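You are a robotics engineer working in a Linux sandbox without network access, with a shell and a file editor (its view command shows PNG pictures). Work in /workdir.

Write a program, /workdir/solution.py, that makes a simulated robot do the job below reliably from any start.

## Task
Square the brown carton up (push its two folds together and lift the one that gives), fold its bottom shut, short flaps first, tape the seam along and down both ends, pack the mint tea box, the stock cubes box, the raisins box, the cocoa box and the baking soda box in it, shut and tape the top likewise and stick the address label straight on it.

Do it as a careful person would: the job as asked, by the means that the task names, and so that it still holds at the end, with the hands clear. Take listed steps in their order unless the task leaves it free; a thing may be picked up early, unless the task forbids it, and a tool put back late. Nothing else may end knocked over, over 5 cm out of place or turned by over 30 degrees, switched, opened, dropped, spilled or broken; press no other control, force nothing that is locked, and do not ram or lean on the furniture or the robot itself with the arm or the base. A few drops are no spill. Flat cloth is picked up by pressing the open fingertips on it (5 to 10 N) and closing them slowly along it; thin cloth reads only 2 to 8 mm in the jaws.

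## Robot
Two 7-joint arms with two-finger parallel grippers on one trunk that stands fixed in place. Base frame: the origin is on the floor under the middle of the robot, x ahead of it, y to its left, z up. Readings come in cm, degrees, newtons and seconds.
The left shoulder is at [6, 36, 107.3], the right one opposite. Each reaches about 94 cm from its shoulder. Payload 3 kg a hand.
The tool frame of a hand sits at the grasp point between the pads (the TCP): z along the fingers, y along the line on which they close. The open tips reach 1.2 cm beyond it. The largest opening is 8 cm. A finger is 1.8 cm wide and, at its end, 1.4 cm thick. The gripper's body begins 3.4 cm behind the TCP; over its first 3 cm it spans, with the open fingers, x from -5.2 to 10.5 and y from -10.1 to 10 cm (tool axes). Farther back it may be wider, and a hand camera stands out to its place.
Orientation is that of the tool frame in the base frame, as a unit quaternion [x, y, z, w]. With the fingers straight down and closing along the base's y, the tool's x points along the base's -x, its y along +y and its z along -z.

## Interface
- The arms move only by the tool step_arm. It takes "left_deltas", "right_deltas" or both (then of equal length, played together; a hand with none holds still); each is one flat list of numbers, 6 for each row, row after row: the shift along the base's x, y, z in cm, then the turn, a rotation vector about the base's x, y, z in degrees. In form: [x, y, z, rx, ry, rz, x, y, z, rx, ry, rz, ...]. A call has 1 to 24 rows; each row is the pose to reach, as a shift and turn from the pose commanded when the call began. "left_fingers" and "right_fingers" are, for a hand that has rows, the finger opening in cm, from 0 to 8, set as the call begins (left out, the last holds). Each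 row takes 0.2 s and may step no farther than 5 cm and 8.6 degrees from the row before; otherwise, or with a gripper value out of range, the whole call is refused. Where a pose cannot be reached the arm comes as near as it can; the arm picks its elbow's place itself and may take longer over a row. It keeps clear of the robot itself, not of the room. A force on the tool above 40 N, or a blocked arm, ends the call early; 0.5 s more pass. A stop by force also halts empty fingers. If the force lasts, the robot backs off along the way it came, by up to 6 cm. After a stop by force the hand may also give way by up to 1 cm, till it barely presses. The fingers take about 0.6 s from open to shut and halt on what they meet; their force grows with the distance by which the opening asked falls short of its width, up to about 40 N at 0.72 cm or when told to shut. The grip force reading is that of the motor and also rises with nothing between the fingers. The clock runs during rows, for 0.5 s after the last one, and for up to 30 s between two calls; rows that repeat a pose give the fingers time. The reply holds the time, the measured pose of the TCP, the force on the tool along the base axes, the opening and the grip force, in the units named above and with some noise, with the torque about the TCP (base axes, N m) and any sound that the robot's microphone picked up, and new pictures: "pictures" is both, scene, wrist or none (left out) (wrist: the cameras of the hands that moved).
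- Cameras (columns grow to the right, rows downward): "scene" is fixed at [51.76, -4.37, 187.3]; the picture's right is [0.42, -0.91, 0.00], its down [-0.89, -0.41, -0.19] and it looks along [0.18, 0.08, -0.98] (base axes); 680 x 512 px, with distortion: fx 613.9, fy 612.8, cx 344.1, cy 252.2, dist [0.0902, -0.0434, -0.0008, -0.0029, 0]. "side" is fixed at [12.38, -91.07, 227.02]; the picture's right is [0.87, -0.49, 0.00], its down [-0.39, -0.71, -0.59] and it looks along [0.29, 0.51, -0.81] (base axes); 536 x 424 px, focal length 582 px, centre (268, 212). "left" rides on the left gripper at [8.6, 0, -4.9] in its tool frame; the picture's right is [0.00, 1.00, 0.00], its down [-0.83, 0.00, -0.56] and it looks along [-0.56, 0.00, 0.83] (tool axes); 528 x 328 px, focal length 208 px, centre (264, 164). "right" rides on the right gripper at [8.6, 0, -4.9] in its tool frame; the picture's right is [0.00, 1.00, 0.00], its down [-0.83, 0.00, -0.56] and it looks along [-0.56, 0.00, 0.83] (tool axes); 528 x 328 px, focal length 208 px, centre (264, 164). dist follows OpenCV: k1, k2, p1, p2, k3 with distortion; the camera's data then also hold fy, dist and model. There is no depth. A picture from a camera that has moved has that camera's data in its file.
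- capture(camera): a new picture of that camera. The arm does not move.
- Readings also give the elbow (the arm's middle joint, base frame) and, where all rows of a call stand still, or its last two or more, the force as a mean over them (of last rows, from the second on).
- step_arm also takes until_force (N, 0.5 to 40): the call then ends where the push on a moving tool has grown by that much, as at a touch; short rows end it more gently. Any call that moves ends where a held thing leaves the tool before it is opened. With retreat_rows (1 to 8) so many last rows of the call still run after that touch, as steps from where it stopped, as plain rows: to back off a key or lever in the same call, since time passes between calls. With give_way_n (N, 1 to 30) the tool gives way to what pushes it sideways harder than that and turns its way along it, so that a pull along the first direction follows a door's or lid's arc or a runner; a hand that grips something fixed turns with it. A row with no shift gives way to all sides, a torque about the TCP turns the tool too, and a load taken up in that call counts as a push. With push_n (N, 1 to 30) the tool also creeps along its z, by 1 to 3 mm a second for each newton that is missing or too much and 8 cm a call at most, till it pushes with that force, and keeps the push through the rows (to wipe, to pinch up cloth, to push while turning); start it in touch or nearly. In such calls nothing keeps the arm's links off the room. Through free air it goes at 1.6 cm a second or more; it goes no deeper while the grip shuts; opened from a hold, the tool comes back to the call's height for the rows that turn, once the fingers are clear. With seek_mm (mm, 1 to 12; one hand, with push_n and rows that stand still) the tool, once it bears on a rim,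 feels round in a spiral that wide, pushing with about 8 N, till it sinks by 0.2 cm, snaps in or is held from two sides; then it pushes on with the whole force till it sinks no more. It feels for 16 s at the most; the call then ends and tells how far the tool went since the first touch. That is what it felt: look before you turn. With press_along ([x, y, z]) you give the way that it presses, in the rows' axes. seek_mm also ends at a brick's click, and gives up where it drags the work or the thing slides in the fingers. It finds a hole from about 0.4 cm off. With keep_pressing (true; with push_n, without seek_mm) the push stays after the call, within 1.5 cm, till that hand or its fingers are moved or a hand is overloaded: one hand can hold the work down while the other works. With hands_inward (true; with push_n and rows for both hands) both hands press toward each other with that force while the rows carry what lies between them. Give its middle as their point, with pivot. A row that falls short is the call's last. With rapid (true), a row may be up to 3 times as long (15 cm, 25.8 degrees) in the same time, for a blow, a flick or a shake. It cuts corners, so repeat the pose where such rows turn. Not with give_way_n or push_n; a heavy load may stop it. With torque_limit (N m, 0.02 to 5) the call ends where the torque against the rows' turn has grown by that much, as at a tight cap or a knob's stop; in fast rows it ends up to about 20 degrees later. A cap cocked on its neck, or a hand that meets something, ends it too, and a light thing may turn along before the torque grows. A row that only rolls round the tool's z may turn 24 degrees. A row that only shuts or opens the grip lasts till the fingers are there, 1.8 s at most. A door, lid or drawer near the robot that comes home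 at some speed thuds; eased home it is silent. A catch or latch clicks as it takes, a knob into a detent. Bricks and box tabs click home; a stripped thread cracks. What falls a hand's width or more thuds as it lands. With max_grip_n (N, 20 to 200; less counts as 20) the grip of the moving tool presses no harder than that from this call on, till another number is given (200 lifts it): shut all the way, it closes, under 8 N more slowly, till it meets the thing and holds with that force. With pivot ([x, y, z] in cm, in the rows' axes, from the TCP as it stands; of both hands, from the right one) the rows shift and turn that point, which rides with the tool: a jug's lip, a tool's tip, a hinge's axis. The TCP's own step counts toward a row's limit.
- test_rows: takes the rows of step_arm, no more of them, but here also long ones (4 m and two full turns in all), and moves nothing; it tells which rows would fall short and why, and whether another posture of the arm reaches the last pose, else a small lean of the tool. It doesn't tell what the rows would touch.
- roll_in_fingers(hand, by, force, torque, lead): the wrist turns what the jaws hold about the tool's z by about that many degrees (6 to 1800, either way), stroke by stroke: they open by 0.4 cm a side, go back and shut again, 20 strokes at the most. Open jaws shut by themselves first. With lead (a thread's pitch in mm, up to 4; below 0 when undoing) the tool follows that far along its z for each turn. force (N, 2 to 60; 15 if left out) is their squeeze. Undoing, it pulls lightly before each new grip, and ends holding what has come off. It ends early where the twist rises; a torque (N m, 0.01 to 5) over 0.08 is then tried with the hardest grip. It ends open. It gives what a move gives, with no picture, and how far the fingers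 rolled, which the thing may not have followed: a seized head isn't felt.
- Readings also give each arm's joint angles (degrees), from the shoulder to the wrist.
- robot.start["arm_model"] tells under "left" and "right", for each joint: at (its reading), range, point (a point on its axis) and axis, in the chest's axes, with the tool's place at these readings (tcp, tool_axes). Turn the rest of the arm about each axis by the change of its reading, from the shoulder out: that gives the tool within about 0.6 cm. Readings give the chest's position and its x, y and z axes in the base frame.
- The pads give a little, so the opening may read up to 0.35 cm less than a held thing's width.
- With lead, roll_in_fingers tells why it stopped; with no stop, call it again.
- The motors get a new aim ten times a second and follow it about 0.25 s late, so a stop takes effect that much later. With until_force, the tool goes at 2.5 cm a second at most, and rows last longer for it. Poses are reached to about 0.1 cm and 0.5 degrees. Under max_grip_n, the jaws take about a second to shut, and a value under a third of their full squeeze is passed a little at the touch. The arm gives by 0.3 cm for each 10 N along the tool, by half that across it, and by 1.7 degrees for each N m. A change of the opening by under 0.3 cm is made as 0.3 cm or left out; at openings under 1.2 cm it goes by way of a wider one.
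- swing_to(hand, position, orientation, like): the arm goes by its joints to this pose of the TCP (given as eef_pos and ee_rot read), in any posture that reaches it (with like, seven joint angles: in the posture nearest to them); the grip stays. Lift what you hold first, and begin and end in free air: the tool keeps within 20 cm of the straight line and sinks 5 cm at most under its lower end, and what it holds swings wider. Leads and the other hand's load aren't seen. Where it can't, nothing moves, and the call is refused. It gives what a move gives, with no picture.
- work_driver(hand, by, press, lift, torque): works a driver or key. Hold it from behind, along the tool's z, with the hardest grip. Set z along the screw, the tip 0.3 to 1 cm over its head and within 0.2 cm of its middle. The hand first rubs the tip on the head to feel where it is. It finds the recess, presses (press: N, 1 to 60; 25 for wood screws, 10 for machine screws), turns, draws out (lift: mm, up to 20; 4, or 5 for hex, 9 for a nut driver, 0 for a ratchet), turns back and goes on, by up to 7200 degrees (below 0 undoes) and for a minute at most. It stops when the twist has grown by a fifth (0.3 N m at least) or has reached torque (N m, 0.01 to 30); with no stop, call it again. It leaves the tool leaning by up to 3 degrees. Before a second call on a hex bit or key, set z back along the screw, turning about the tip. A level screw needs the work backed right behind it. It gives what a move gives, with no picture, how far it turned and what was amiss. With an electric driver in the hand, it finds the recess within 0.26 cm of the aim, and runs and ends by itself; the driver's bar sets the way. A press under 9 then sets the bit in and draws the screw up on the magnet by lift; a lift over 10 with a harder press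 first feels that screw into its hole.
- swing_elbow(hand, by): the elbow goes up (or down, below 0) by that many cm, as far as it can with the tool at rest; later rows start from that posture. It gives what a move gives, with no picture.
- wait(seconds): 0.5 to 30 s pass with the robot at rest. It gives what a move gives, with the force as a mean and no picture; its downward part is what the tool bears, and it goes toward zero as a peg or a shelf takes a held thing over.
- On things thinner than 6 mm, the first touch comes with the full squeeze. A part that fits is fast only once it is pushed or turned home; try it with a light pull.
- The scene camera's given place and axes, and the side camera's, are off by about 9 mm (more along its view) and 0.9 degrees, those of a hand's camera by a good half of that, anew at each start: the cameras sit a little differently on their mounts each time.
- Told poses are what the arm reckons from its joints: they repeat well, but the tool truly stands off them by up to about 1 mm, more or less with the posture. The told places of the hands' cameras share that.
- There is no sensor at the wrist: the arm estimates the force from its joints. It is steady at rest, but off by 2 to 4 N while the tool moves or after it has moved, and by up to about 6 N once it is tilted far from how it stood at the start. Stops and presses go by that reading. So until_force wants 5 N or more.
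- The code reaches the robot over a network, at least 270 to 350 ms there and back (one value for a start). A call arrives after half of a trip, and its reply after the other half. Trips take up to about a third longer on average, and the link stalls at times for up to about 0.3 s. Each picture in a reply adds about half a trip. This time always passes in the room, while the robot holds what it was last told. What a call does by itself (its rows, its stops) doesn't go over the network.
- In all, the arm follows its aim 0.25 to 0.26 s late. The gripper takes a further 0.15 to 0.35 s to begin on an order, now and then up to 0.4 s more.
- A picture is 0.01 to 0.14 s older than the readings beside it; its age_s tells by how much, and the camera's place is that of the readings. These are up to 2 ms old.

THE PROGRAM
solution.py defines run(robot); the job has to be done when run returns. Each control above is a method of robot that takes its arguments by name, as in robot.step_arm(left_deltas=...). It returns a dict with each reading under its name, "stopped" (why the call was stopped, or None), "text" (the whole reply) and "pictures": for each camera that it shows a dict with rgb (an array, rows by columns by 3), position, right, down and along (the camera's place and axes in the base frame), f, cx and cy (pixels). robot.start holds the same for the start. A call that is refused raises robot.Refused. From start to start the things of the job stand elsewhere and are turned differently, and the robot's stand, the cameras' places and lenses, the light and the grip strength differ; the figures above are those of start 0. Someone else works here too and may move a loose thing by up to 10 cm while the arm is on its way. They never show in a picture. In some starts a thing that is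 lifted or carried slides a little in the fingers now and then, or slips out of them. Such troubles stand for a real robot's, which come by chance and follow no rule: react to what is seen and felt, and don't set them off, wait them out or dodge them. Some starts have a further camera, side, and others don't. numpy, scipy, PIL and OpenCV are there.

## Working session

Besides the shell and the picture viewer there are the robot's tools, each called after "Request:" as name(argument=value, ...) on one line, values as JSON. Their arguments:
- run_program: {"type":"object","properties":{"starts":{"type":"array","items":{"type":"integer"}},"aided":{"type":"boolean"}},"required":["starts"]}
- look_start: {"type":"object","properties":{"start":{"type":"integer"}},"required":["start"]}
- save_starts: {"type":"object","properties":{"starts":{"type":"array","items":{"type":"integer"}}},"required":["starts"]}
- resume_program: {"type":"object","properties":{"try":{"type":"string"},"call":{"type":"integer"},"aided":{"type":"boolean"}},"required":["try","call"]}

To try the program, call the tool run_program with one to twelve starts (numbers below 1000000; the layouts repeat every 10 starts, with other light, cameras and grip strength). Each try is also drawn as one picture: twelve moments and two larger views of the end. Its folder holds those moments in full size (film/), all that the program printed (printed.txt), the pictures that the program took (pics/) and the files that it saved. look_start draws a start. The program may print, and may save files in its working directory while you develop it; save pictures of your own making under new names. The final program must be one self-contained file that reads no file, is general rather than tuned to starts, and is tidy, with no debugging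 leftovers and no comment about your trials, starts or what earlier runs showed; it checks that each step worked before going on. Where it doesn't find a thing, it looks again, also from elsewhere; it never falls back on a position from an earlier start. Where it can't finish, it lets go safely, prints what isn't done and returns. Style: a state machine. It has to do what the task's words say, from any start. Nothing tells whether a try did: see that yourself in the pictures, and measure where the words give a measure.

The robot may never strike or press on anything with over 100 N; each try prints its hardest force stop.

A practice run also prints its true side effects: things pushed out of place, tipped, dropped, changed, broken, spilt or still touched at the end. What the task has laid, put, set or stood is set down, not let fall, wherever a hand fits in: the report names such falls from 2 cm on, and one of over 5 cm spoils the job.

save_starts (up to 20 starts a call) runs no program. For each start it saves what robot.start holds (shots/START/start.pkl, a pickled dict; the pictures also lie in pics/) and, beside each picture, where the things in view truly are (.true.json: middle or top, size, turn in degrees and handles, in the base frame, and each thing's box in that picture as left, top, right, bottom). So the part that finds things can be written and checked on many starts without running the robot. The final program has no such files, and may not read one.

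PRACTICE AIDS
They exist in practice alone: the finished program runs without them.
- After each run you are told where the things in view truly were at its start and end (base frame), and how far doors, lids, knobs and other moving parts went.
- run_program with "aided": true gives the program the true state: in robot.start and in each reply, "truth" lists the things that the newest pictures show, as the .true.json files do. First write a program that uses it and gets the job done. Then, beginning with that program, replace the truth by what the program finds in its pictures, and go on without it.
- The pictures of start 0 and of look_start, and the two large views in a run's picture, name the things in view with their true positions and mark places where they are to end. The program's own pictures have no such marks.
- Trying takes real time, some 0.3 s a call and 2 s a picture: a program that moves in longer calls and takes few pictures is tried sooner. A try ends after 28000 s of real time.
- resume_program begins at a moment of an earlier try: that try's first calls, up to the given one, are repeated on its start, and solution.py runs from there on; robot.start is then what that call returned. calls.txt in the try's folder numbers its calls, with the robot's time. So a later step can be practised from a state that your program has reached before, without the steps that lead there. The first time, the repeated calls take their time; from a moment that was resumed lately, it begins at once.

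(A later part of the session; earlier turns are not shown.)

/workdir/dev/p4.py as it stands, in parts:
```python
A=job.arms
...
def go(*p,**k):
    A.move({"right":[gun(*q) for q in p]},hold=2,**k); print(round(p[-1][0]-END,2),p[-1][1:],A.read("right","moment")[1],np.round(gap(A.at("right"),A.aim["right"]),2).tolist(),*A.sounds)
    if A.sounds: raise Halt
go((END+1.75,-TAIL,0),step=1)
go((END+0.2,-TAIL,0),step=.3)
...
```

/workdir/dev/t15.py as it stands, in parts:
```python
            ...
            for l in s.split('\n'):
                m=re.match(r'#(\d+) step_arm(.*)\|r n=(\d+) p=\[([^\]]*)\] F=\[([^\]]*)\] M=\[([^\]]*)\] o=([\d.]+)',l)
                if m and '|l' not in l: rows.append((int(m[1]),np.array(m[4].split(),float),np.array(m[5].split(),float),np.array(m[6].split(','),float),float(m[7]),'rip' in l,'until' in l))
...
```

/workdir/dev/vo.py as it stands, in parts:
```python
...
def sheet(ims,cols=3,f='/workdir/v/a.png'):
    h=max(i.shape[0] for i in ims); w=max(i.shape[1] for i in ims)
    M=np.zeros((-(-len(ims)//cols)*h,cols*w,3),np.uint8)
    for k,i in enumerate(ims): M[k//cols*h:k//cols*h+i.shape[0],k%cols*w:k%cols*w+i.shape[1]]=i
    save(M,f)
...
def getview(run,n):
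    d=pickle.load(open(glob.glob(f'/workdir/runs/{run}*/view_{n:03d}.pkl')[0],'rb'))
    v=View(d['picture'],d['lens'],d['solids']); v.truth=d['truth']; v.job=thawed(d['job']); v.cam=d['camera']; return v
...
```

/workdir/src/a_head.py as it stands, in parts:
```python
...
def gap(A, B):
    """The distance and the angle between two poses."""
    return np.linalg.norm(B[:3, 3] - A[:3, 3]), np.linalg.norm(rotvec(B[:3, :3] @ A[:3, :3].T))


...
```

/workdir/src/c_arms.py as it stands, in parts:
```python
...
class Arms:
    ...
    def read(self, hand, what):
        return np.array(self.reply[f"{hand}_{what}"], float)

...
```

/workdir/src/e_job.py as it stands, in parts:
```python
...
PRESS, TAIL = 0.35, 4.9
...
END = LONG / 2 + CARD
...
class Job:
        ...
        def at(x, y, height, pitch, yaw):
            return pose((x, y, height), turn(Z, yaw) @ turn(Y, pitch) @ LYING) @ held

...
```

Request:
resume_program(try="runs/063_start29", call=96)

```text
start 29: the program ran to its end; ended at 231 s after 9 calls; force stops 0; side effects: lp carton back bottom is still touched; lp carton front bottom is still touched; lp gun is still touched; picture: runs/072_start29/film.png
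truly, at the start (base frame, cm): brown carton middle [71.0, 5.5, 74.2], turned -90.0 degrees; mint tea box middle [88.3, 26.6, 76.0], turned 0.0 degrees; brown carton inside top [66.5, 5.5, 81.8], turned -90.0 degrees; stock cubes box middle [63.3, 37.8, 75.3], turned -98.0 degrees; raisins box middle [73.5, 26.0, 75.6], turned -38.0 degrees; cocoa box middle [83.9, 36.7, 76.0], turned -64.0 degrees; baking soda box middle [89.7, 19.0, 75.5], turned -88.0 degrees; address label middle [61.5, -43.0, 81.5], turned -90.0 degrees; brown carton right bottom flap middle [62.5, -13.0, 74.4], turned to -0.0 degrees (shut 90.0, open 0.0); brown carton back bottom flap middle [62.1, -9.5, 75.1], turned to 0.0 degrees (shut 90.0, open 0.0); green tape gun middle [72.9, -29.5, 76.9], turned 0.0 degrees; brown carton right wall middle [71.0, -13.0, 74.4], turned to 2.0 degrees (shut 90.0, open 0.0); brown carton back wall middle [71.0, -9.5, 75.1], turned to 178.0 degrees (shut 90.0, open 0.0); label feeder middle [64.1, -43.0, 77.7], turned -90.0 degrees; brown carton right top flap middle [79.5, -13.0, 74.4], turned to -0.0 degrees (shut 90.0, open 0.0); brown carton back top flap middle [79.9, -9.5, 75.1], turned to 0.0 degrees (shut 90.0, open 0.0)
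truly, at the end (base frame, cm): brown carton middle [65.4, 7.3, 86.7], turned 172.0 degrees; mint tea box middle [88.3, 26.6, 76.0], turned 0.0 degrees; brown carton inside top [64.3, -0.3, 91.1], turned 172.0 degrees; stock cubes box middle [63.3, 37.8, 75.3], turned -98.0 degrees; raisins box middle [73.5, 26.0, 75.6], turned -38.0 degrees; cocoa box middle [83.9, 36.7, 76.0], turned -64.0 degrees; baking soda box middle [89.7, 19.0, 75.5], turned -88.0 degrees; address label middle [61.5, -43.0, 81.5], turned -90.0 degrees; brown carton right bottom flap middle [56.7, 0.5, 91.1], turned to 92.9 degrees (shut 90.0, open 0.0); green tape gun middle [80.8, -4.0, 101.4], turned -10.0 degrees; brown carton right wall middle [52.9, 1.2, 86.6], turned to 87.4 degrees (shut 90.0, open 0.0); brown carton back bottom flap middle [63.1, -4.1, 91.7], turned to 90.4 degrees (shut 90.0, open 0.0); brown carton front bottom flap middle [64.8, 3.5, 91.7], turned to 90.3 degrees (shut 90.0, open 0.0); brown carton back wall middle [62.6, -7.9, 86.7], turned to 92.6 degrees (shut 90.0, open 0.0); brown carton right top flap middle [52.9, 1.2, 78.1], turned to -0.0 degrees (shut 90.0, open 0.0); brown carton left bottom flap middle [71.3, -1.1, 91.1], turned to 93.8 degrees (shut 90.0, open 0.0)
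truly, parts that move: brown carton right bottom flap turns from 90 (shut) to 0 (open) degrees: -0 at the start, -0 to 92.9 on the way, 92.9 at the end; brown carton back bottom flap turns from 90 (shut) to 0 (open) degrees: 0 at the start, 0 to 90.4 on the way, 90.4 at the end; brown carton right wall turns from 90 (shut) to 0 (open) degrees: 2 at the start, 2 to 87.4 on the way, 87.4 at the end; brown carton back wall turns from 90 (shut) to 0 (open) degrees: 178 at the start, 92.4 to 178 on the way, 92.6 at the end; brown carton right top flap turns from 90 (shut) to 0 (open) degrees: -0 at the start, -0 to -0 on the way, -0 at the end; brown carton back top flap turns from 90 (shut) to 0 (open) degrees: 0 at the start, 0 to 1.3 on the way, 1.3 at the end; brown carton left top flap turns from 90 (shut) to 0 (open) degrees: 0 at the start, 0 to 0 on the way, 0 at the end; brown carton left wall turns from 90 (shut) to 0 (open) degrees: 87.6 at the start, 87.4 to 87.6 on the way, 87.4 at the end
1.75 (-4.9, 0) 0.06 [0.01, 0.11]
0.2 (-4.9, 0) -0.83 [0.24, 1.66] rip
halted
```

```bash
cd /workdir/dev; cat > t16.py <<'E'
exec(open('/workdir/dev/vo.py').read())
ims=[]
for run,a,b in (('063_start24',131,141),('063_start23',161,171)):
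    ns=[n for n in sorted(int(f[-7:-4]) for f in glob.glob(f'/workdir/runs/{run}/view_*.pkl')) if a<=n<=b]
    for n in (ns[0],ns[-2],ns[-1]):
        ims.append(cv2.resize(np.clip(getview(run,n).rgb,0,255).astype(np.uint8),None,fx=0.8,fy=0.8,interpolation=cv2.INTER_AREA))
sheet(ims,3)
E
python3 t16.py
```

```text
(no output)
```

View /workdir/v/a.png

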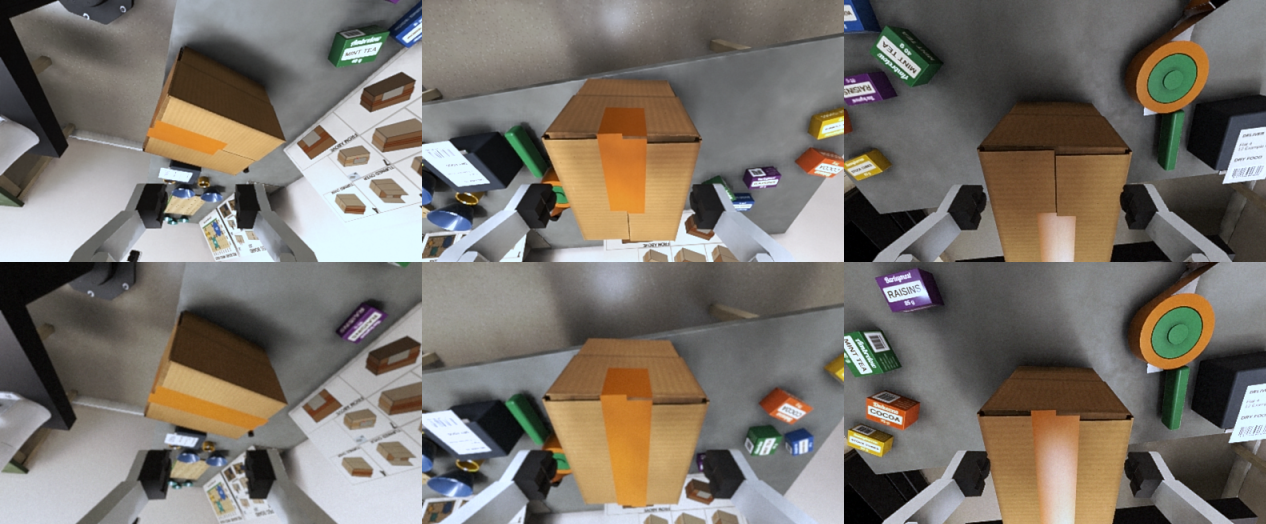

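```bash
cd /workdir/dev; grep -v "fit " ../runs/063_start29/log.txt | grep -E "^#(97|10[0-9]|170|17[3-9]|18[0-2]) " | sed -E 's/step_arm //; s/ +/ /g; s/\[ /[/g; s/ q=\[[^]]*\]//' | cut -c1-150
```

```text
#97 t=212.7 |r n=24 p=[79.8 -22. 96.2] F=[3.7 -0.8 -2.2] M=[-0.57, 0.04, 0.49] o=2.2 
#100 capture camera=scene
#101 t=218.2 |r n=7 p=[82.5 -4.2 96.2] F=[4.4 0.2 -2.9] M=[-0.46, 0.05, 0.6] o=2.2 
#102 left_fingers=4.0 t=222.4 |l n=13 p=[55.7 -0.1 100.3] F=[-0.4 -0.3 0.2] M=[0.05, -0.17, 0.14] o=3.99 
#103 t=225.2 |l n=10 p=[55.8 -0.2 93.3] F=[0. -0.2 10. ] M=[0.04, -0.05, 0.08] o=3.92 
#104 capture camera=right
#105 t=227.6 |r n=5 p=[82.5 -4.3 105. ] F=[5.3 0.2 -4.1] M=[-0.31, 0.07, 0.76] o=2.2 
#106 t=229.5 |r n=5 p=[80.2 -4. 105. ] F=[5.8 -0.3 -2.2] M=[-0.33, 0.1, 0.8] o=2.2 
#107 t=231.9 |r n=8 p=[78.9 -3.9 105. ] F=[10.9 -0.8 -2.1] M=[-0.45, -0.82, 0.77] o=2.2 
#108 t=235.0 |r n=11 p=[78.7 -3.7 110.1] F=[4.6 -0.4 1.6] M=[-0.41, -0.22, 0.27] o=2.2 
#109 t=238.3 |r n=12 p=[75. -3.1 112.5] F=[3. 1.6 -2.9] M=[-0.36, 0.04, 0.46] o=2.2 
#170 t=387.6 |r n=24 p=[77.8 -22.5 96.2] F=[4.7 0.2 -3.7] M=[-0.36, -0.05, 0.63] o=2.2 
#173 capture camera=scene
#174 t=392.5 |r n=6 p=[81.8 -5.1 96.2] F=[4.4 0. -3.1] M=[-0.41, 0.07, 0.7] o=2.2 
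#175 left_fingers=4.0 t=396.0 |l n=9 p=[55.4 0.9 100.4] F=[-1.2 0.4 1. ] M=[-0.01, -0.14, 0.05] o=3.99 
#176 t=398.8 |l n=10 p=[55.4 0.8 93.3] F=[-0.4 -0.9 11.2] M=[0.18, 0.13, 0.18] o=3.95 
#177 capture camera=right
#178 t=401.3 |r n=5 p=[81.6 -5.1 105.1] F=[3.4 1.1 -1.5] M=[-0.63, 0.12, 0.57] o=2.2 
#179 t=403.1 |r n=5 p=[79.5 -4.6 105.1] F=[3.6 0.5 -3.4] M=[-0.19, -0.02, 0.63] o=2.2 
#180 t=405.6 |r n=8 p=[78.1 -4.4 105.1] F=[11.1 -1.8 -1.9] M=[-0.62, -0.89, 0.85] o=2.2 heard: rip
#181 t=408.6 |r n=11 p=[78. -4.3 110.1] F=[6.5 0.5 -0.5] M=[-0.29, -0.32, 0.51] o=2.2 heard: rip, rip
#182 t=411.9 |r n=12 p=[74.3 -3.5 112.5] F=[8.3 -0.7 -2.8] M=[-0.32, 0.04, 1.05] o=2.2 
```

```bash
cd /workdir/dev; python3 - <<'E'
s=open('p4.py').read()
i=s.index('go((END+1.75,-TAIL,0),step=1)'); 
s=s[:i].replace("A.read(\"right\",\"moment\")[1],np.round(gap(A.at(\"right\"),A.aim[\"right\"]),2).tolist(),*A.sounds)","round(gap(A.at('right'),A.aim['right'])[1],2),*A.sounds,end=' | ')")+'''go((END+1.75,-9,0),step=1)
go((END+0.85,-9,0),step=.3)
go((END+0.85,-5.1,0),step=.6)
for h in (-5.1,-4,-3,-2,-1,0,-2,-4,-6,-8,-9):
    go((END+0.2,h,0),step=.3)
raise Halt
'''
open('p4.py','w').write(s)
E
./build.py resume=063_start29:96 patch=@p4.py
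```

```text
/workdir/runs/063_start29/state_096_tape.pkl
```

Request:
resume_program(try="runs/063_start29", call=96)

```text
start 29: the program ran to its end; ended at 258 s after 21 calls; force stops 0; side effects: lp carton back bottom is still touched; lp carton front bottom is still touched; lp gun is still touched; picture: runs/073_start29/film.png
truly, at the start (base frame, cm): brown carton middle [71.0, 5.5, 74.2], turned -90.0 degrees; mint tea box middle [88.3, 26.6, 76.0], turned 0.0 degrees; brown carton inside top [66.5, 5.5, 81.8], turned -90.0 degrees; stock cubes box middle [63.3, 37.8, 75.3], turned -98.0 degrees; raisins box middle [73.5, 26.0, 75.6], turned -38.0 degrees; cocoa box middle [83.9, 36.7, 76.0], turned -64.0 degrees; baking soda box middle [89.7, 19.0, 75.5], turned -88.0 degrees; address label middle [61.5, -43.0, 81.5], turned -90.0 degrees; brown carton right bottom flap middle [62.5, -13.0, 74.4], turned to -0.0 degrees (shut 90.0, open 0.0); brown carton back bottom flap middle [62.1, -9.5, 75.1], turned to 0.0 degrees (shut 90.0, open 0.0); green tape gun middle [72.9, -29.5, 76.9], turned 0.0 degrees; brown carton right wall middle [71.0, -13.0, 74.4], turned to 2.0 degrees (shut 90.0, open 0.0); brown carton back wall middle [71.0, -9.5, 75.1], turned to 178.0 degrees (shut 90.0, open 0.0); label feeder middle [64.1, -43.0, 77.7], turned -90.0 degrees; brown carton right top flap middle [79.5, -13.0, 74.4], turned to -0.0 degrees (shut 90.0, open 0.0); brown carton back top flap middle [79.9, -9.5, 75.1], turned to 0.0 degrees (shut 90.0, open 0.0)
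truly, at the end (base frame, cm): brown carton middle [65.3, 7.4, 86.6], turned 172.0 degrees; mint tea box middle [88.3, 26.6, 76.0], turned 0.0 degrees; brown carton inside top [64.3, -0.2, 91.1], turned 172.0 degrees; stock cubes box middle [63.3, 37.8, 75.3], turned -98.0 degrees; raisins box middle [73.5, 26.0, 75.6], turned -38.0 degrees; cocoa box middle [83.9, 36.7, 76.0], turned -64.0 degrees; baking soda box middle [89.7, 19.0, 75.5], turned -88.0 degrees; address label middle [61.5, -43.0, 81.5], turned -90.0 degrees; brown carton right bottom flap middle [56.6, 0.7, 91.1], turned to 92.9 degrees (shut 90.0, open 0.0); green tape gun middle [80.7, -4.0, 97.3], turned -16.0 degrees; brown carton right wall middle [52.9, 1.3, 86.6], turned to 87.4 degrees (shut 90.0, open 0.0); brown carton back bottom flap middle [63.1, -3.9, 91.7], turned to 90.4 degrees (shut 90.0, open 0.0); brown carton front bottom flap middle [64.8, 3.6, 91.7], turned to 90.4 degrees (shut 90.0, open 0.0); brown carton back wall middle [62.6, -7.7, 86.6], turned to 92.6 degrees (shut 90.0, open 0.0); brown carton left bottom flap middle [71.3, -1.0, 91.1], turned to 93.8 degrees (shut 90.0, open 0.0); brown carton left wall middle [75.0, -1.6, 86.6], turned to 87.4 degrees (shut 90.0, open 0.0)
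truly, parts that move: brown carton right bottom flap turns from 90 (shut) to 0 (open) degrees: -0 at the start, -0 to 92.9 on the way, 92.9 at the end; brown carton back bottom flap turns from 90 (shut) to 0 (open) degrees: 0 at the start, 0 to 90.4 on the way, 90.4 at the end; brown carton right wall turns from 90 (shut) to 0 (open) degrees: 2 at the start, 2 to 87.4 on the way, 87.4 at the end; brown carton back wall turns from 90 (shut) to 0 (open) degrees: 178 at the start, 92.4 to 178 on the way, 92.6 at the end; brown carton right top flap turns from 90 (shut) to 0 (open) degrees: -0 at the start, -0 to -0 on the way, -0 at the end; brown carton back top flap turns from 90 (shut) to 0 (open) degrees: 0 at the start, 0 to 1.3 on the way, 1.3 at the end; brown carton left top flap turns from 90 (shut) to 0 (open) degrees: 0 at the start, 0 to 0 on the way, 0 at the end; brown carton left wall turns from 90 (shut) to 0 (open) degrees: 87.6 at the start, 87.4 to 87.6 on the way, 87.4 at the end
1.75 (-9, 0) 0.34 | 0.85 (-9, 0) 0.47 | 0.85 (-5.1, 0) 0.34 | 0.2 (-5.1, 0) 1.54 | 0.2 (-4, 0) 1.44 | 0.2 (-3, 0) 1.54 | 0.2 (-2, 0) 1.44 | 0.2 (-1, 0) 1.54 | 0.2 (0, 0) 0.73 | 0.2 (-2, 0) 1.49 | 0.2 (-4, 0) 1.57 | 0.2 (-6, 0) 1.52 | 0.2 (-8, 0) 1.54 | 0.2 (-9, 0) 1.42 | halted
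```

```bash
cd /workdir; wc -l src/*.py; cat src/e_job.py | sed -n 1,420p
```

```text
  100 src/a_head.py
  140 src/b_shapes.py
  238 src/c_arms.py
  254 src/d_vision.py
  817 src/e_job.py
 1549 total

# ----------------------------------------------------------------------------------------------------------- the job

STEPS = ("square the carton up", "fold its bottom shut", "tape its bottom", "pack the boxes", "fold its top shut",
         "tape its top", "stick the label on")
TRIES, VISITS = 4, 25
SEAM = -12
LABEL_PLACE = pose((0, 3.4, TOP))
GUN_GRASP, GUN_OPENING = pose((5.6, 0, 0), DOWN), 4.2
PRESS, TAIL = 0.35, 4.9
PACK_LEAN = 26
HOVER = 8
END = LONG / 2 + CARD
STACKS = {"mint tea": 1, "stock cubes": -1, "raisins": -1, "cocoa": 1, "baking soda": -1}
LABEL_PITCH = 42
SPREAD_OPEN = (-48, -22, -48, -22)
PARKED = {hand: pose((36, 34 * side, 106), DOWN) for hand, side in SIDES.items()}
PARKED_POSTURE = [0, -46, 0, 161, 0, 66, 0]
TAPING_POSTURE = {"right": [2, 44, 19, 70, 92, 54, 63]}
HOLDING_POSTURE = [14, 28, 0, 108, 77, 54, -135]


@dataclasses.dataclass
class Held:
    """A thing in a hand: the hand's pose in the thing's frame, the width gripped and the opening that frees it."""
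    thing: Thing
    grasp: np.ndarray
    width: float
    opening: float


def inward_of(flap):
    return turn(Z, 90 * flap) @ Y


def leaning(flap, lean, camera):
    """Fingers down with the camera to this side, and the wrist leant out over a flap's hinge."""
    return turn(np.cross(inward_of(flap), Z), lean) @ axes(-Z, camera)


def flap_contact(flap, angle, reach, face=1):
    """A point on a flap's outer (1) or inner (-1) face and the normal there, in the carton's frame."""
    inward = inward_of(flap)
    hinge = -inward * (WIDE, LONG)[flap % 2] / 2 + Z * (LONG_HINGE, SHORT_HINGE)[flap % 2]
    outside = Z * sin(angle) - inward * cos(angle)
    return hinge + reach * (inward * sin(angle) + Z * cos(angle)) + outside * CARD * (face > 0), face * outside


def level_slope(corner):
    """The slope of the lower long wall at which both folds of a half-opened carton are equally high."""
    return np.degrees(np.arctan2(WIDE * sin(corner), LONG + WIDE * cos(corner)))


def on_folds(corner, slope, squeeze, slide=0.0, sink=0.0, lean=(0, 0)):
    """Both hands on the folds of a carton that is being opened, in the frame of the flat carton on the table."""
    low = np.array([0, (WIDE - LONG) / 2 + slide, CARD - sink])
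    out = Y * (0.3 * sin(corner / 2) - squeeze)
    left = low + LONG * np.array([0, cos(slope), sin(slope)]) + out
    right = low + WIDE * np.array([0, -cos(corner - slope), sin(corner - slope)]) - out
    upright = {"left": axes(-Z, Y), "right": turn(Z, -70) @ DOWN}
    tilt = {"left": turn(X, -lean[0]), "right": turn(X, lean[1])}
    return {"left": pose(left + tilt["left"] @ [0, 0.9, 1.0], tilt["left"] @ upright["left"]),
            "right": pose(right + tilt["right"] @ [0, -1.32, 0.5], tilt["right"] @ upright["right"])}


def gun_at(x, height, tilt):
    """The tape gun with its roller over the seam, this high above the top; tilt 0 points it straight down."""
    R = axes(-Y, sin(tilt) * X - cos(tilt) * Z)
    return pose(np.array([x, 0, TOP + height]) - R @ ROLLER, R)


def on_long_walls(turned, squeeze, lift):
    """Both hands on the long walls of a carton that is being turned over, in the frame of its place on the table."""
    height = np.interp(turned, [0, 180], [BOTTOM_UP - 1.6, UPRIGHT + 1.6]) - TABLE + lift
    hands = {}
    for hand, side in SIDES.items():
        R = turn(Y, turned) @ axes(-side * Y, -Z) @ turn(Y, np.interp(turned, [0, 180], [36, -30]))
        hands[hand] = tip_on(R, np.array([0, side * (WIDE / 2 + CARD - squeeze), height]), side * Y)
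    return hands


def on_label(past, height):
    """The hand with its fingertips this far past the label's near end and this high above it, in the label's frame."""
    R = turn(Y, -LABEL_PITCH) @ axes(-Z, -Y)
    return pose(np.array([past - LABEL_LONG / 2, 0, height]) - TIP * R[:, 2], R)


def ways_of(frame, stances):
    return {hand: [frame @ stance[hand] for stance in stances] for hand in stances[0]}


def goals_of(frame, stance):
    return {hand: frame @ T for hand, T in stance.items()}


class Job:
    """Each state is a method that does one step, checks it and returns the next state."""

    def __init__(self, robot):
        self.arms = Arms(robot)
        self.lenses = {camera: np.zeros(7) for camera in ("scene",) + HANDS}
        self.carton = Carton([70, 4, 0, 2, 0, 0, 0, 0])
        self.gun, self.label = Gun([66, -25, 0]), Label([66, -38, 0])
        self.boxes = [Box(name, [72, 30, 0]) for name in BOXES]
        self.packed, self.held, self.steps = [], {}, list(STEPS)
        self.edge = self.left_limit = self.spot = self.gun_home = None

    # Looking

    def view(self, camera):
        picture = self.arms.robot.capture(camera=camera)["pictures"][camera]
        return View(picture, self.lenses[camera], self.arms.solids(forearms=camera == "scene"))

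    def things(self):
        return [self.carton, self.gun, self.label] + self.boxes

    def obstacles(self, *but):
        return [solid for thing in self.things() if thing not in but for solid in thing.solids()]

    def floor(self):
        """A height at which a hand passes over everything."""
        return np.vstack(self.obstacles())[:, 2].max() + 2.5

    def travel(self, goals, like=None, **options):
        """Takes hands to their goals over everything, but a load as low as the things on its way allow."""
        for hand in self.held if list(self.held) == list(goals) else ():
            others = self.obstacles(self.held[hand].thing)
            for floor in np.arange(TABLE + 2.5, self.floor(), 3):
                way = self.arms.route(hand, goals[hand], floor, (like or {}).get(hand))
                if way and self.arms.clears(hand, way[:-1], others) and self.arms.apart({hand: way}):
                    if self.arms.follow({hand: way}, **options):
                        return
                    break
        self.arms.travel(goals, self.floor(), like=like, **options)

    def park(self, *hands):
        """Takes hands out of the way, and their arms back to an easy posture if they have drifted from it."""
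        self.travel({hand: PARKED[hand] for hand in hands or HANDS})
        for hand in hands or HANDS:
            if hand not in self.held and np.abs(self.arms.read(hand, "joint angles") - PARKED_POSTURE).max() > 22:
                self.arms.swing(hand, PARKED[hand], PARKED_POSTURE)

    def views_from(self, target, stations):
        """The views of hands that look at the target from these azimuths (each to its own side), elevations and distances."""
        goals = {}
        for hand, (azimuth, elevation, away) in stations.items():
            tries = (view_pose(target, SIDES[hand] * (azimuth + by), elevation - by / 4, away + by / 5) for by in range(0, 80, 10))
            goals[hand] = next((T for T in tries if self.arms.reaches(hand, T)), None)
        goals = {hand: self.arms.raised(hand, T, self.floor()) for hand, T in goals.items() if T is not None}
        self.travel(goals)
        return [self.view(hand) for hand in goals]

    def look_for(self, thing, views, hands, radius=14):
        """Finds a thing in these views, or else from above and from other sides."""
        taken = self.carton.solids() + self.gun.solids() if thing in self.boxes else []
        if locate(thing, views, radius, taken):
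            return
        self.park()
        views = [self.view("scene")]
        for station in (None, (160, 55, 34), (110, 45, 34)):
            if station:
                views += self.views_from(thing.pose()[:3, 3], {hand: station for hand in hands})
            if locate(thing, views[::-1], 28, taken):
                return
        raise Trouble(f"the {thing.name} is not to be seen")

    def look_at_carton(self, corner=3.0, flaps=(6, 6, 6, 6)):
        """Measures the carton from both sides; corner and flaps say how far those angles may be from the expected."""
        self.carton.spread[3:] = corner, *flaps
        middle = self.carton.pose()[:3, 3]
        views = self.views_from(middle, {hand: (120 + side * self.carton.numbers[2], 42, 36) for hand, side in SIDES.items()})
        views.insert(0, self.view("scene"))
        self.look_for(self.carton, views, HANDS)
        return views

    def approach_carton(self, stance, **options):
        """Takes the hands to a stance at the carton and makes sure from there that the carton has stayed in its place."""
        self.travel(stance(), **options)
        if not self.carton_in_place():
            self.look_at_carton()
            self.travel(stance(), **options)

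    def carton_in_place(self):
        return fit(self.carton.shape, self.carton.numbers, self.carton.spread / 20, [self.view("scene")], reaches=(3, 3))[1] > LIKELY

    def take_carton(self):
        """Presses both hands on the standing carton's long walls; returns how far on_long_walls has turned for that."""
        turned = 180 * (self.carton.height == UPRIGHT)
        like = dict.fromkeys(HANDS, HOLDING_POSTURE + turned * np.eye(7)[6])
        self.park()
        self.approach_carton(lambda: goals_of(self.flat_frame(), on_long_walls(turned, -3, 0.1)), opening=8, like=like)
        for hand in HANDS:
            self.arms.lift_elbow(hand)
        self.arms.move(goals_of(self.flat_frame(), on_long_walls(turned, -0.3, 0)), step=1, hold=2)
        self.arms.move(goals_of(self.flat_frame(), on_long_walls(turned, 0.4, 0)), step=0.4, hold=3)
        return turned

    def bring_carton_back(self):
        """Slides the standing carton back to its spot if it has left it."""
        if np.max(np.divide(gap(self.flat_frame(), self.flat_frame(self.spot)), (2.5, 7))) > 1:
            turned = self.take_carton()
            self.arms.move(ways_of(np.eye(4), [goals_of(blend(self.flat_frame(), self.flat_frame(self.spot), share), on_long_walls(turned, 0.4, 0.1))
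                                               for share in np.linspace(0, 1, 6)]), step=1, degrees=2, hold=2)
            self.carton.numbers[:3] = self.spot
            self.arms.move(goals_of(self.flat_frame(), on_long_walls(turned, -4, 0.1)), step=1.5)
            self.look_at_carton()

    def flat_frame(self, numbers=None):
        return level(*(self.carton.numbers if numbers is None else numbers)[:3], TABLE)

    # Holding

    def take(self, hand, thing, width, opening):
        """Shuts the fingers on a thing of this width."""
        self.held[hand] = Held(thing, None, width, opening)
        self.note_grasp(hand, np.linalg.inv(thing.pose()) @ self.arms.aim[hand])
        self.arms.grip(hand, 0)
        expect(self.holds(hand), f"the {thing.name} is not in the fingers")

    def note_grasp(self, hand, grasp):
        thing, self.held[hand].grasp = self.held[hand].thing, grasp
        self.arms.load[hand] = [apply(np.linalg.inv(thing.pose() @ grasp), solid) for solid in thing.solids()]

    def holds(self, hand):
        return abs(self.arms.read(hand, "opening") - self.held[hand].width) < min(0.6, self.held[hand].width - 0.08)

    def let_go(self, hand):
        self.arms.load[hand] = []
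        self.arms.grip(hand, self.held.pop(hand).opening)

    def set_down(self, hand, T):
        """Carries what the hand holds to this pose of the hand, lowers it until it stands, lets go and rises."""
        self.travel({hand: shifted(T, Z * 3)}, step=3.5, degrees=7)
        expect(self.holds(hand), f"the {self.held[hand].thing.name} has left the fingers")
        self.arms.touch(hand, shifted(T, -Z * 1.5), step=0.2, force=7)
        self.let_go(hand)
        self.arms.shift([hand], Z * 5, step=2)

    # Boxes

    def grasps(self, box, packing):
        """Poses of the left hand round a box, in its frame, with their openings. For packing it is taken by its ends."""
        for lean in (PACK_LEAN,) if packing else (0, 15, 28, 40, 50, -15):
            for quarter in (1, 3) if packing else range(4):
                R = turn(Z, 90 * quarter) @ turn(Y, -lean) @ axes(-Z, X)
                tips = turn(Z, 90 * quarter) @ [-0.6 * packing, 0, box.size[2] / 2 - min(1.8, box.size[2] - 1.3)]
                yield pose(tips - TIP * R[:, 2], R), min(box.size[1 - quarter % 2] + 2, 8)

    def can_take(self, T, opening, obstacles):
        return (apply(T, np.vstack(hand_solids(opening)))[:, 2].min() > TABLE + 0.4
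                and self.arms.reaches("left", T, shifted(T, Z * 22))
                and clearance(hand_at(opening, T, shifted(T, Z * HOVER)), obstacles) > 0.5)

    def usable_grasps(self, box, packing, obstacles, numbers=None):
        return (grasp for grasp in self.grasps(box, packing) if self.can_take(box.pose(numbers) @ grasp[0], grasp[1], obstacles))

    def hover(self, box, grasp, opening):
        """Takes the left hand over a box and looks at it from there; returns whether it stands where it was thought to."""
        before = box.pose()
        self.travel({"left": shifted(before @ grasp, Z * HOVER)}, opening=opening)
        self.look_for(box, [self.view("left")], ["left"])
        return np.max(np.divide(gap(before, box.pose()), (1.5, 10))) < 1 and gap(self.arms.aim["left"], before @ grasp)[0] < HOVER + 1

    def pick(self, box, grasp, opening):
        """Takes a box, unless it turns out to stand elsewhere."""
        if not self.hover(box, grasp, opening):
            return False
        T = box.pose() @ grasp
        self.arms.move({"left": [shifted(T, Z * 5), shifted(T, Z * 3)]}, step=2)
        expect(not self.arms.touch("left", T, step=0.6, force=10), f"the fingers do not get round the {box.name} box")
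        self.take("left", box, np.abs(grasp[:3, 1]) @ box.size, opening)
        self.arms.shift(["left"], Z * 5, step=2)
        return True

    def drag(self, box):
        """Drags a box that the fingers do not get round, by its top, to the nearest place where they do."""
        others, top = self.obstacles(box), apply(box.pose(), Z * box.size[2] / 2)
        for far, way in itertools.product((4, 7, 10, 14), range(0, 360, 30)):
            by = far * np.array([cos(way), sin(way), 0])
            numbers = box.numbers + by
            swept = np.vstack(box.solids(box.numbers + by / 4) + box.solids(numbers))
            if self.on_table(numbers) and clearance([swept], others) > 0.5 and any(self.usable_grasps(box, False, others, numbers)):
                for lean, side in itertools.product((0, 15, 28, 40, 50), (0, -30, 30, -60, 60, 90)):
                    T = tip_on(turn(Z, side) @ turn(Y, -lean) @ DOWN, top, Z)
                    if self.can_take(T, 0, others) and self.can_take(shifted(T, by), 0, others):
                        if self.hover(box, np.linalg.inv(box.pose()) @ T, 0):
                            self.arms.touch("left", shifted(T, -Z), step=0.4, force=6)
                            self.arms.move({"left": [shifted(self.arms.aim["left"], share * by - Z * 0.25) for share in (0, 1)]}, step=0.8)
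                            self.arms.shift(["left"], Z * 5, step=2)
                            box.numbers = numbers
                        return
        raise Trouble(f"the {box.name} box cannot be reached")

    def on_table(self, place):
        return self.edge + 5 < place[0] < 94 and place[1] < self.left_limit + 1

    def move_aside(self, box, keep_out):
        """Sets a box down clear of the solids to keep out of, and where the hand can take it for packing."""
        others, opened = self.obstacles(box), self.opened_carton().solids()
        later = self.obstacles(box, self.carton) + opened
        places = [np.array([x, y, 0]) for x in np.arange(self.edge + 6, 86, 2.0) for y in np.arange(self.left_limit, self.spot[1] + 18, -2.0)]
        places.sort(key=lambda place: np.hypot(*(place - box.numbers)[:2]) - 2 * min(place[1] - self.spot[1], 28))
        grasps = list(self.usable_grasps(box, False, others))
        if not grasps:
            return self.drag(box)
        for room, place, yaw in itertools.product((3, 1), places, (0, 180, 45, -135, -45, 135, 90, -90)):
            numbers = place + [0, 0, yaw]
            if clearance(box.solids(numbers), others + keep_out) > room and any(self.usable_grasps(box, True, later, numbers)):
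                for grasp, opening in grasps:
                    if self.can_take(box.pose(numbers) @ grasp, opening, others):
                        if self.pick(box, grasp, opening):
                            self.set_down("left", box.pose(numbers) @ grasp)
                            box.numbers = numbers
                        return
        raise Trouble(f"there is no room for the {box.name} box")

    # The tape gun

    def look_at_gun(self):
        """Takes the right hand over the gun's handle and measures the gun from there."""
        for _ in range(3):
            before = self.gun.pose()
            self.travel({"right": before @ shifted(GUN_GRASP, Z * 12)}, opening=GUN_OPENING)
            view = self.view("right")
            self.look_for(self.gun, [view], ["right"])
            if gap(before, self.gun.pose())[0] < 1.5 and gap(self.arms.aim["right"], before @ GUN_GRASP)[0] < 13:
                return
        raise Trouble("the tape gun does not stay in its place")

    def free_place(self, numbers):
        """The nearest place for the gun at which the hand has room to take it deep in the fingers."""
        others = self.obstacles(self.gun)
        moves = sorted((np.array([x, y, 0]) for x in np.arange(-9, 9.5) for y in np.arange(-9, 9.5)), key=np.linalg.norm)
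        for by in moves:
            T = self.gun.pose(numbers + by) @ GUN_GRASP
            room = hand_at(GUN_OPENING, T, shifted(T, Z * HOVER))
            if clearance(room + self.gun.solids(numbers + by), others) > 0.8 or (not by.any() and clearance(room, others) > 0.3):
                return numbers + by
        raise Trouble("there is no room for the hand at the tape gun")

    def grip_gun(self, grasp):
        T = self.gun.pose() @ grasp
        self.arms.move({"right": shifted(T, Z * 3.5)}, step=2.5)
        expect(not self.arms.touch("right", T, step=0.6, force=10), "the fingers do not get round the gun's handle")
        self.take("right", self.gun, 2.2, GUN_OPENING)

    def follow_gun(self):
        """Measures how the gun lies in the fingers now; returns whether it can be worked like that."""
        def grasp(slid):
            return pose((-slid[0], 0, slid[1])) @ GUN_GRASP @ pose(R=turn(Y, slid[2]))

        def shape(slid):
            return placed(self.arms.at("right") @ np.linalg.inv(grasp(slid)), self.gun.parts())

        view, slid, support = self.view("right"), np.zeros(3), 0
        for guess in itertools.product((0, 3, 6, 10), (0,), (0, 15, 35, 60)):
            if support < SURE:
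                slid, support = max((slid, support), fit(shape, guess, [2, 0.5, 8], [view]), key=lambda fitted: fitted[1])
        expect(self.holds("right") and support > LIKELY, "the gun has left the fingers")
        self.note_grasp("right", grasp(slid))
        return np.all(np.abs(slid) < (2, 1, 6))

    def slide_gun(self, numbers):
        """Slides the gun over the table by the top of its handle, where the hand's body passes over the feeder."""
        grasp = shifted(GUN_GRASP, Z * 1.5)
        self.grip_gun(grasp)
        self.arms.move({"right": self.gun.pose(numbers) @ grasp}, step=0.6, degrees=3)
        self.let_go("right")
        self.gun.numbers = numbers.copy()
        self.arms.shift(["right"], Z * 5, step=2)

    # The flat carton

    def opened_carton(self):
        return Carton([*self.spot, 90, *SPREAD_OPEN], UPRIGHT)

    def opening_room(self, numbers):
        """The room that the flat carton takes up on its way to this place, and the hands at its folds there."""
        frame, slab = self.flat_frame(numbers), centred(HIGH + 2 * FLAP, LONG + WIDE, 1.5) + Z * 0.75
        room = [np.vstack([apply(self.flat_frame(), slab), apply(frame, slab)])]
        for stance in (on_folds(2, 0, -1.2), on_folds(98, 0.5, 0, slide=-11, lean=(38, 8))):
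            room += hand_at(4, frame @ stance["left"]) + hand_at(0, frame @ stance["right"])
        return room

    def opening_place(self):
        """The place for the flat carton that needs the least moving about."""
        here = self.carton.numbers[:3]
        fixed = self.gun.solids() + self.label.solids()
        places = [here] + [np.array([x, y, 0]) for x in np.arange(self.spot[0], 72, 2.0) for y in np.arange(-6, 20, 2.0)]
        margin = min(1, clearance(self.opening_room(here)[:1], fixed) - 0.2)
        best, least = None, np.inf
        for place in sorted(places, key=lambda place: np.hypot(*(place - here)[:2])):
            moved = place is not here
            cost = np.hypot(*(place - here)[:2]) + abs(place[2]) / 2 + 4 * moved
            if cost < least and abs(place[2]) < 10 and place[1] > -7:
                room = self.opening_room(place)
                if clearance(room[1:], fixed) > 0.6 + 0.6 * moved and clearance(room[:1], fixed) >= margin:
                    cost += 12 * sum(clearance(box.solids(), room) < 1 for box in self.boxes)
                    best, least = (place, cost) if cost < least else (best, least)
        expect(best is not None, "there is no room to open the carton")
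        return best

    # States

    def survey(self):
        """Finds the flat carton, sets the cameras right by it, and finds everything else."""
        for lens in self.lenses.values():
            lens[:] = 0
        self.arms.travel(PARKED, 100, opening=8)
        views = [self.view("scene")]
        places = search(views[0], self.carton.shape, self.carton.numbers, 25, self.carton.turns)
        if places:
            self.carton.numbers = places[0][0]
        middle = self.carton.pose()[:3, 3]
        near, beside, above = (165, 50, 36), (100, 36, 40), (135, 68, 30)
        for stations in ((near, beside), (beside, near), (beside, above), (above, beside)):
            views += self.views_from(middle, dict(zip(HANDS, stations)))
        if not places:
            self.look_for(self.carton, views[::-1], HANDS, radius=25)
        for reaches in ((20, 20, 14, 14, 9, 9, 6), (4, 3, 3)):
```

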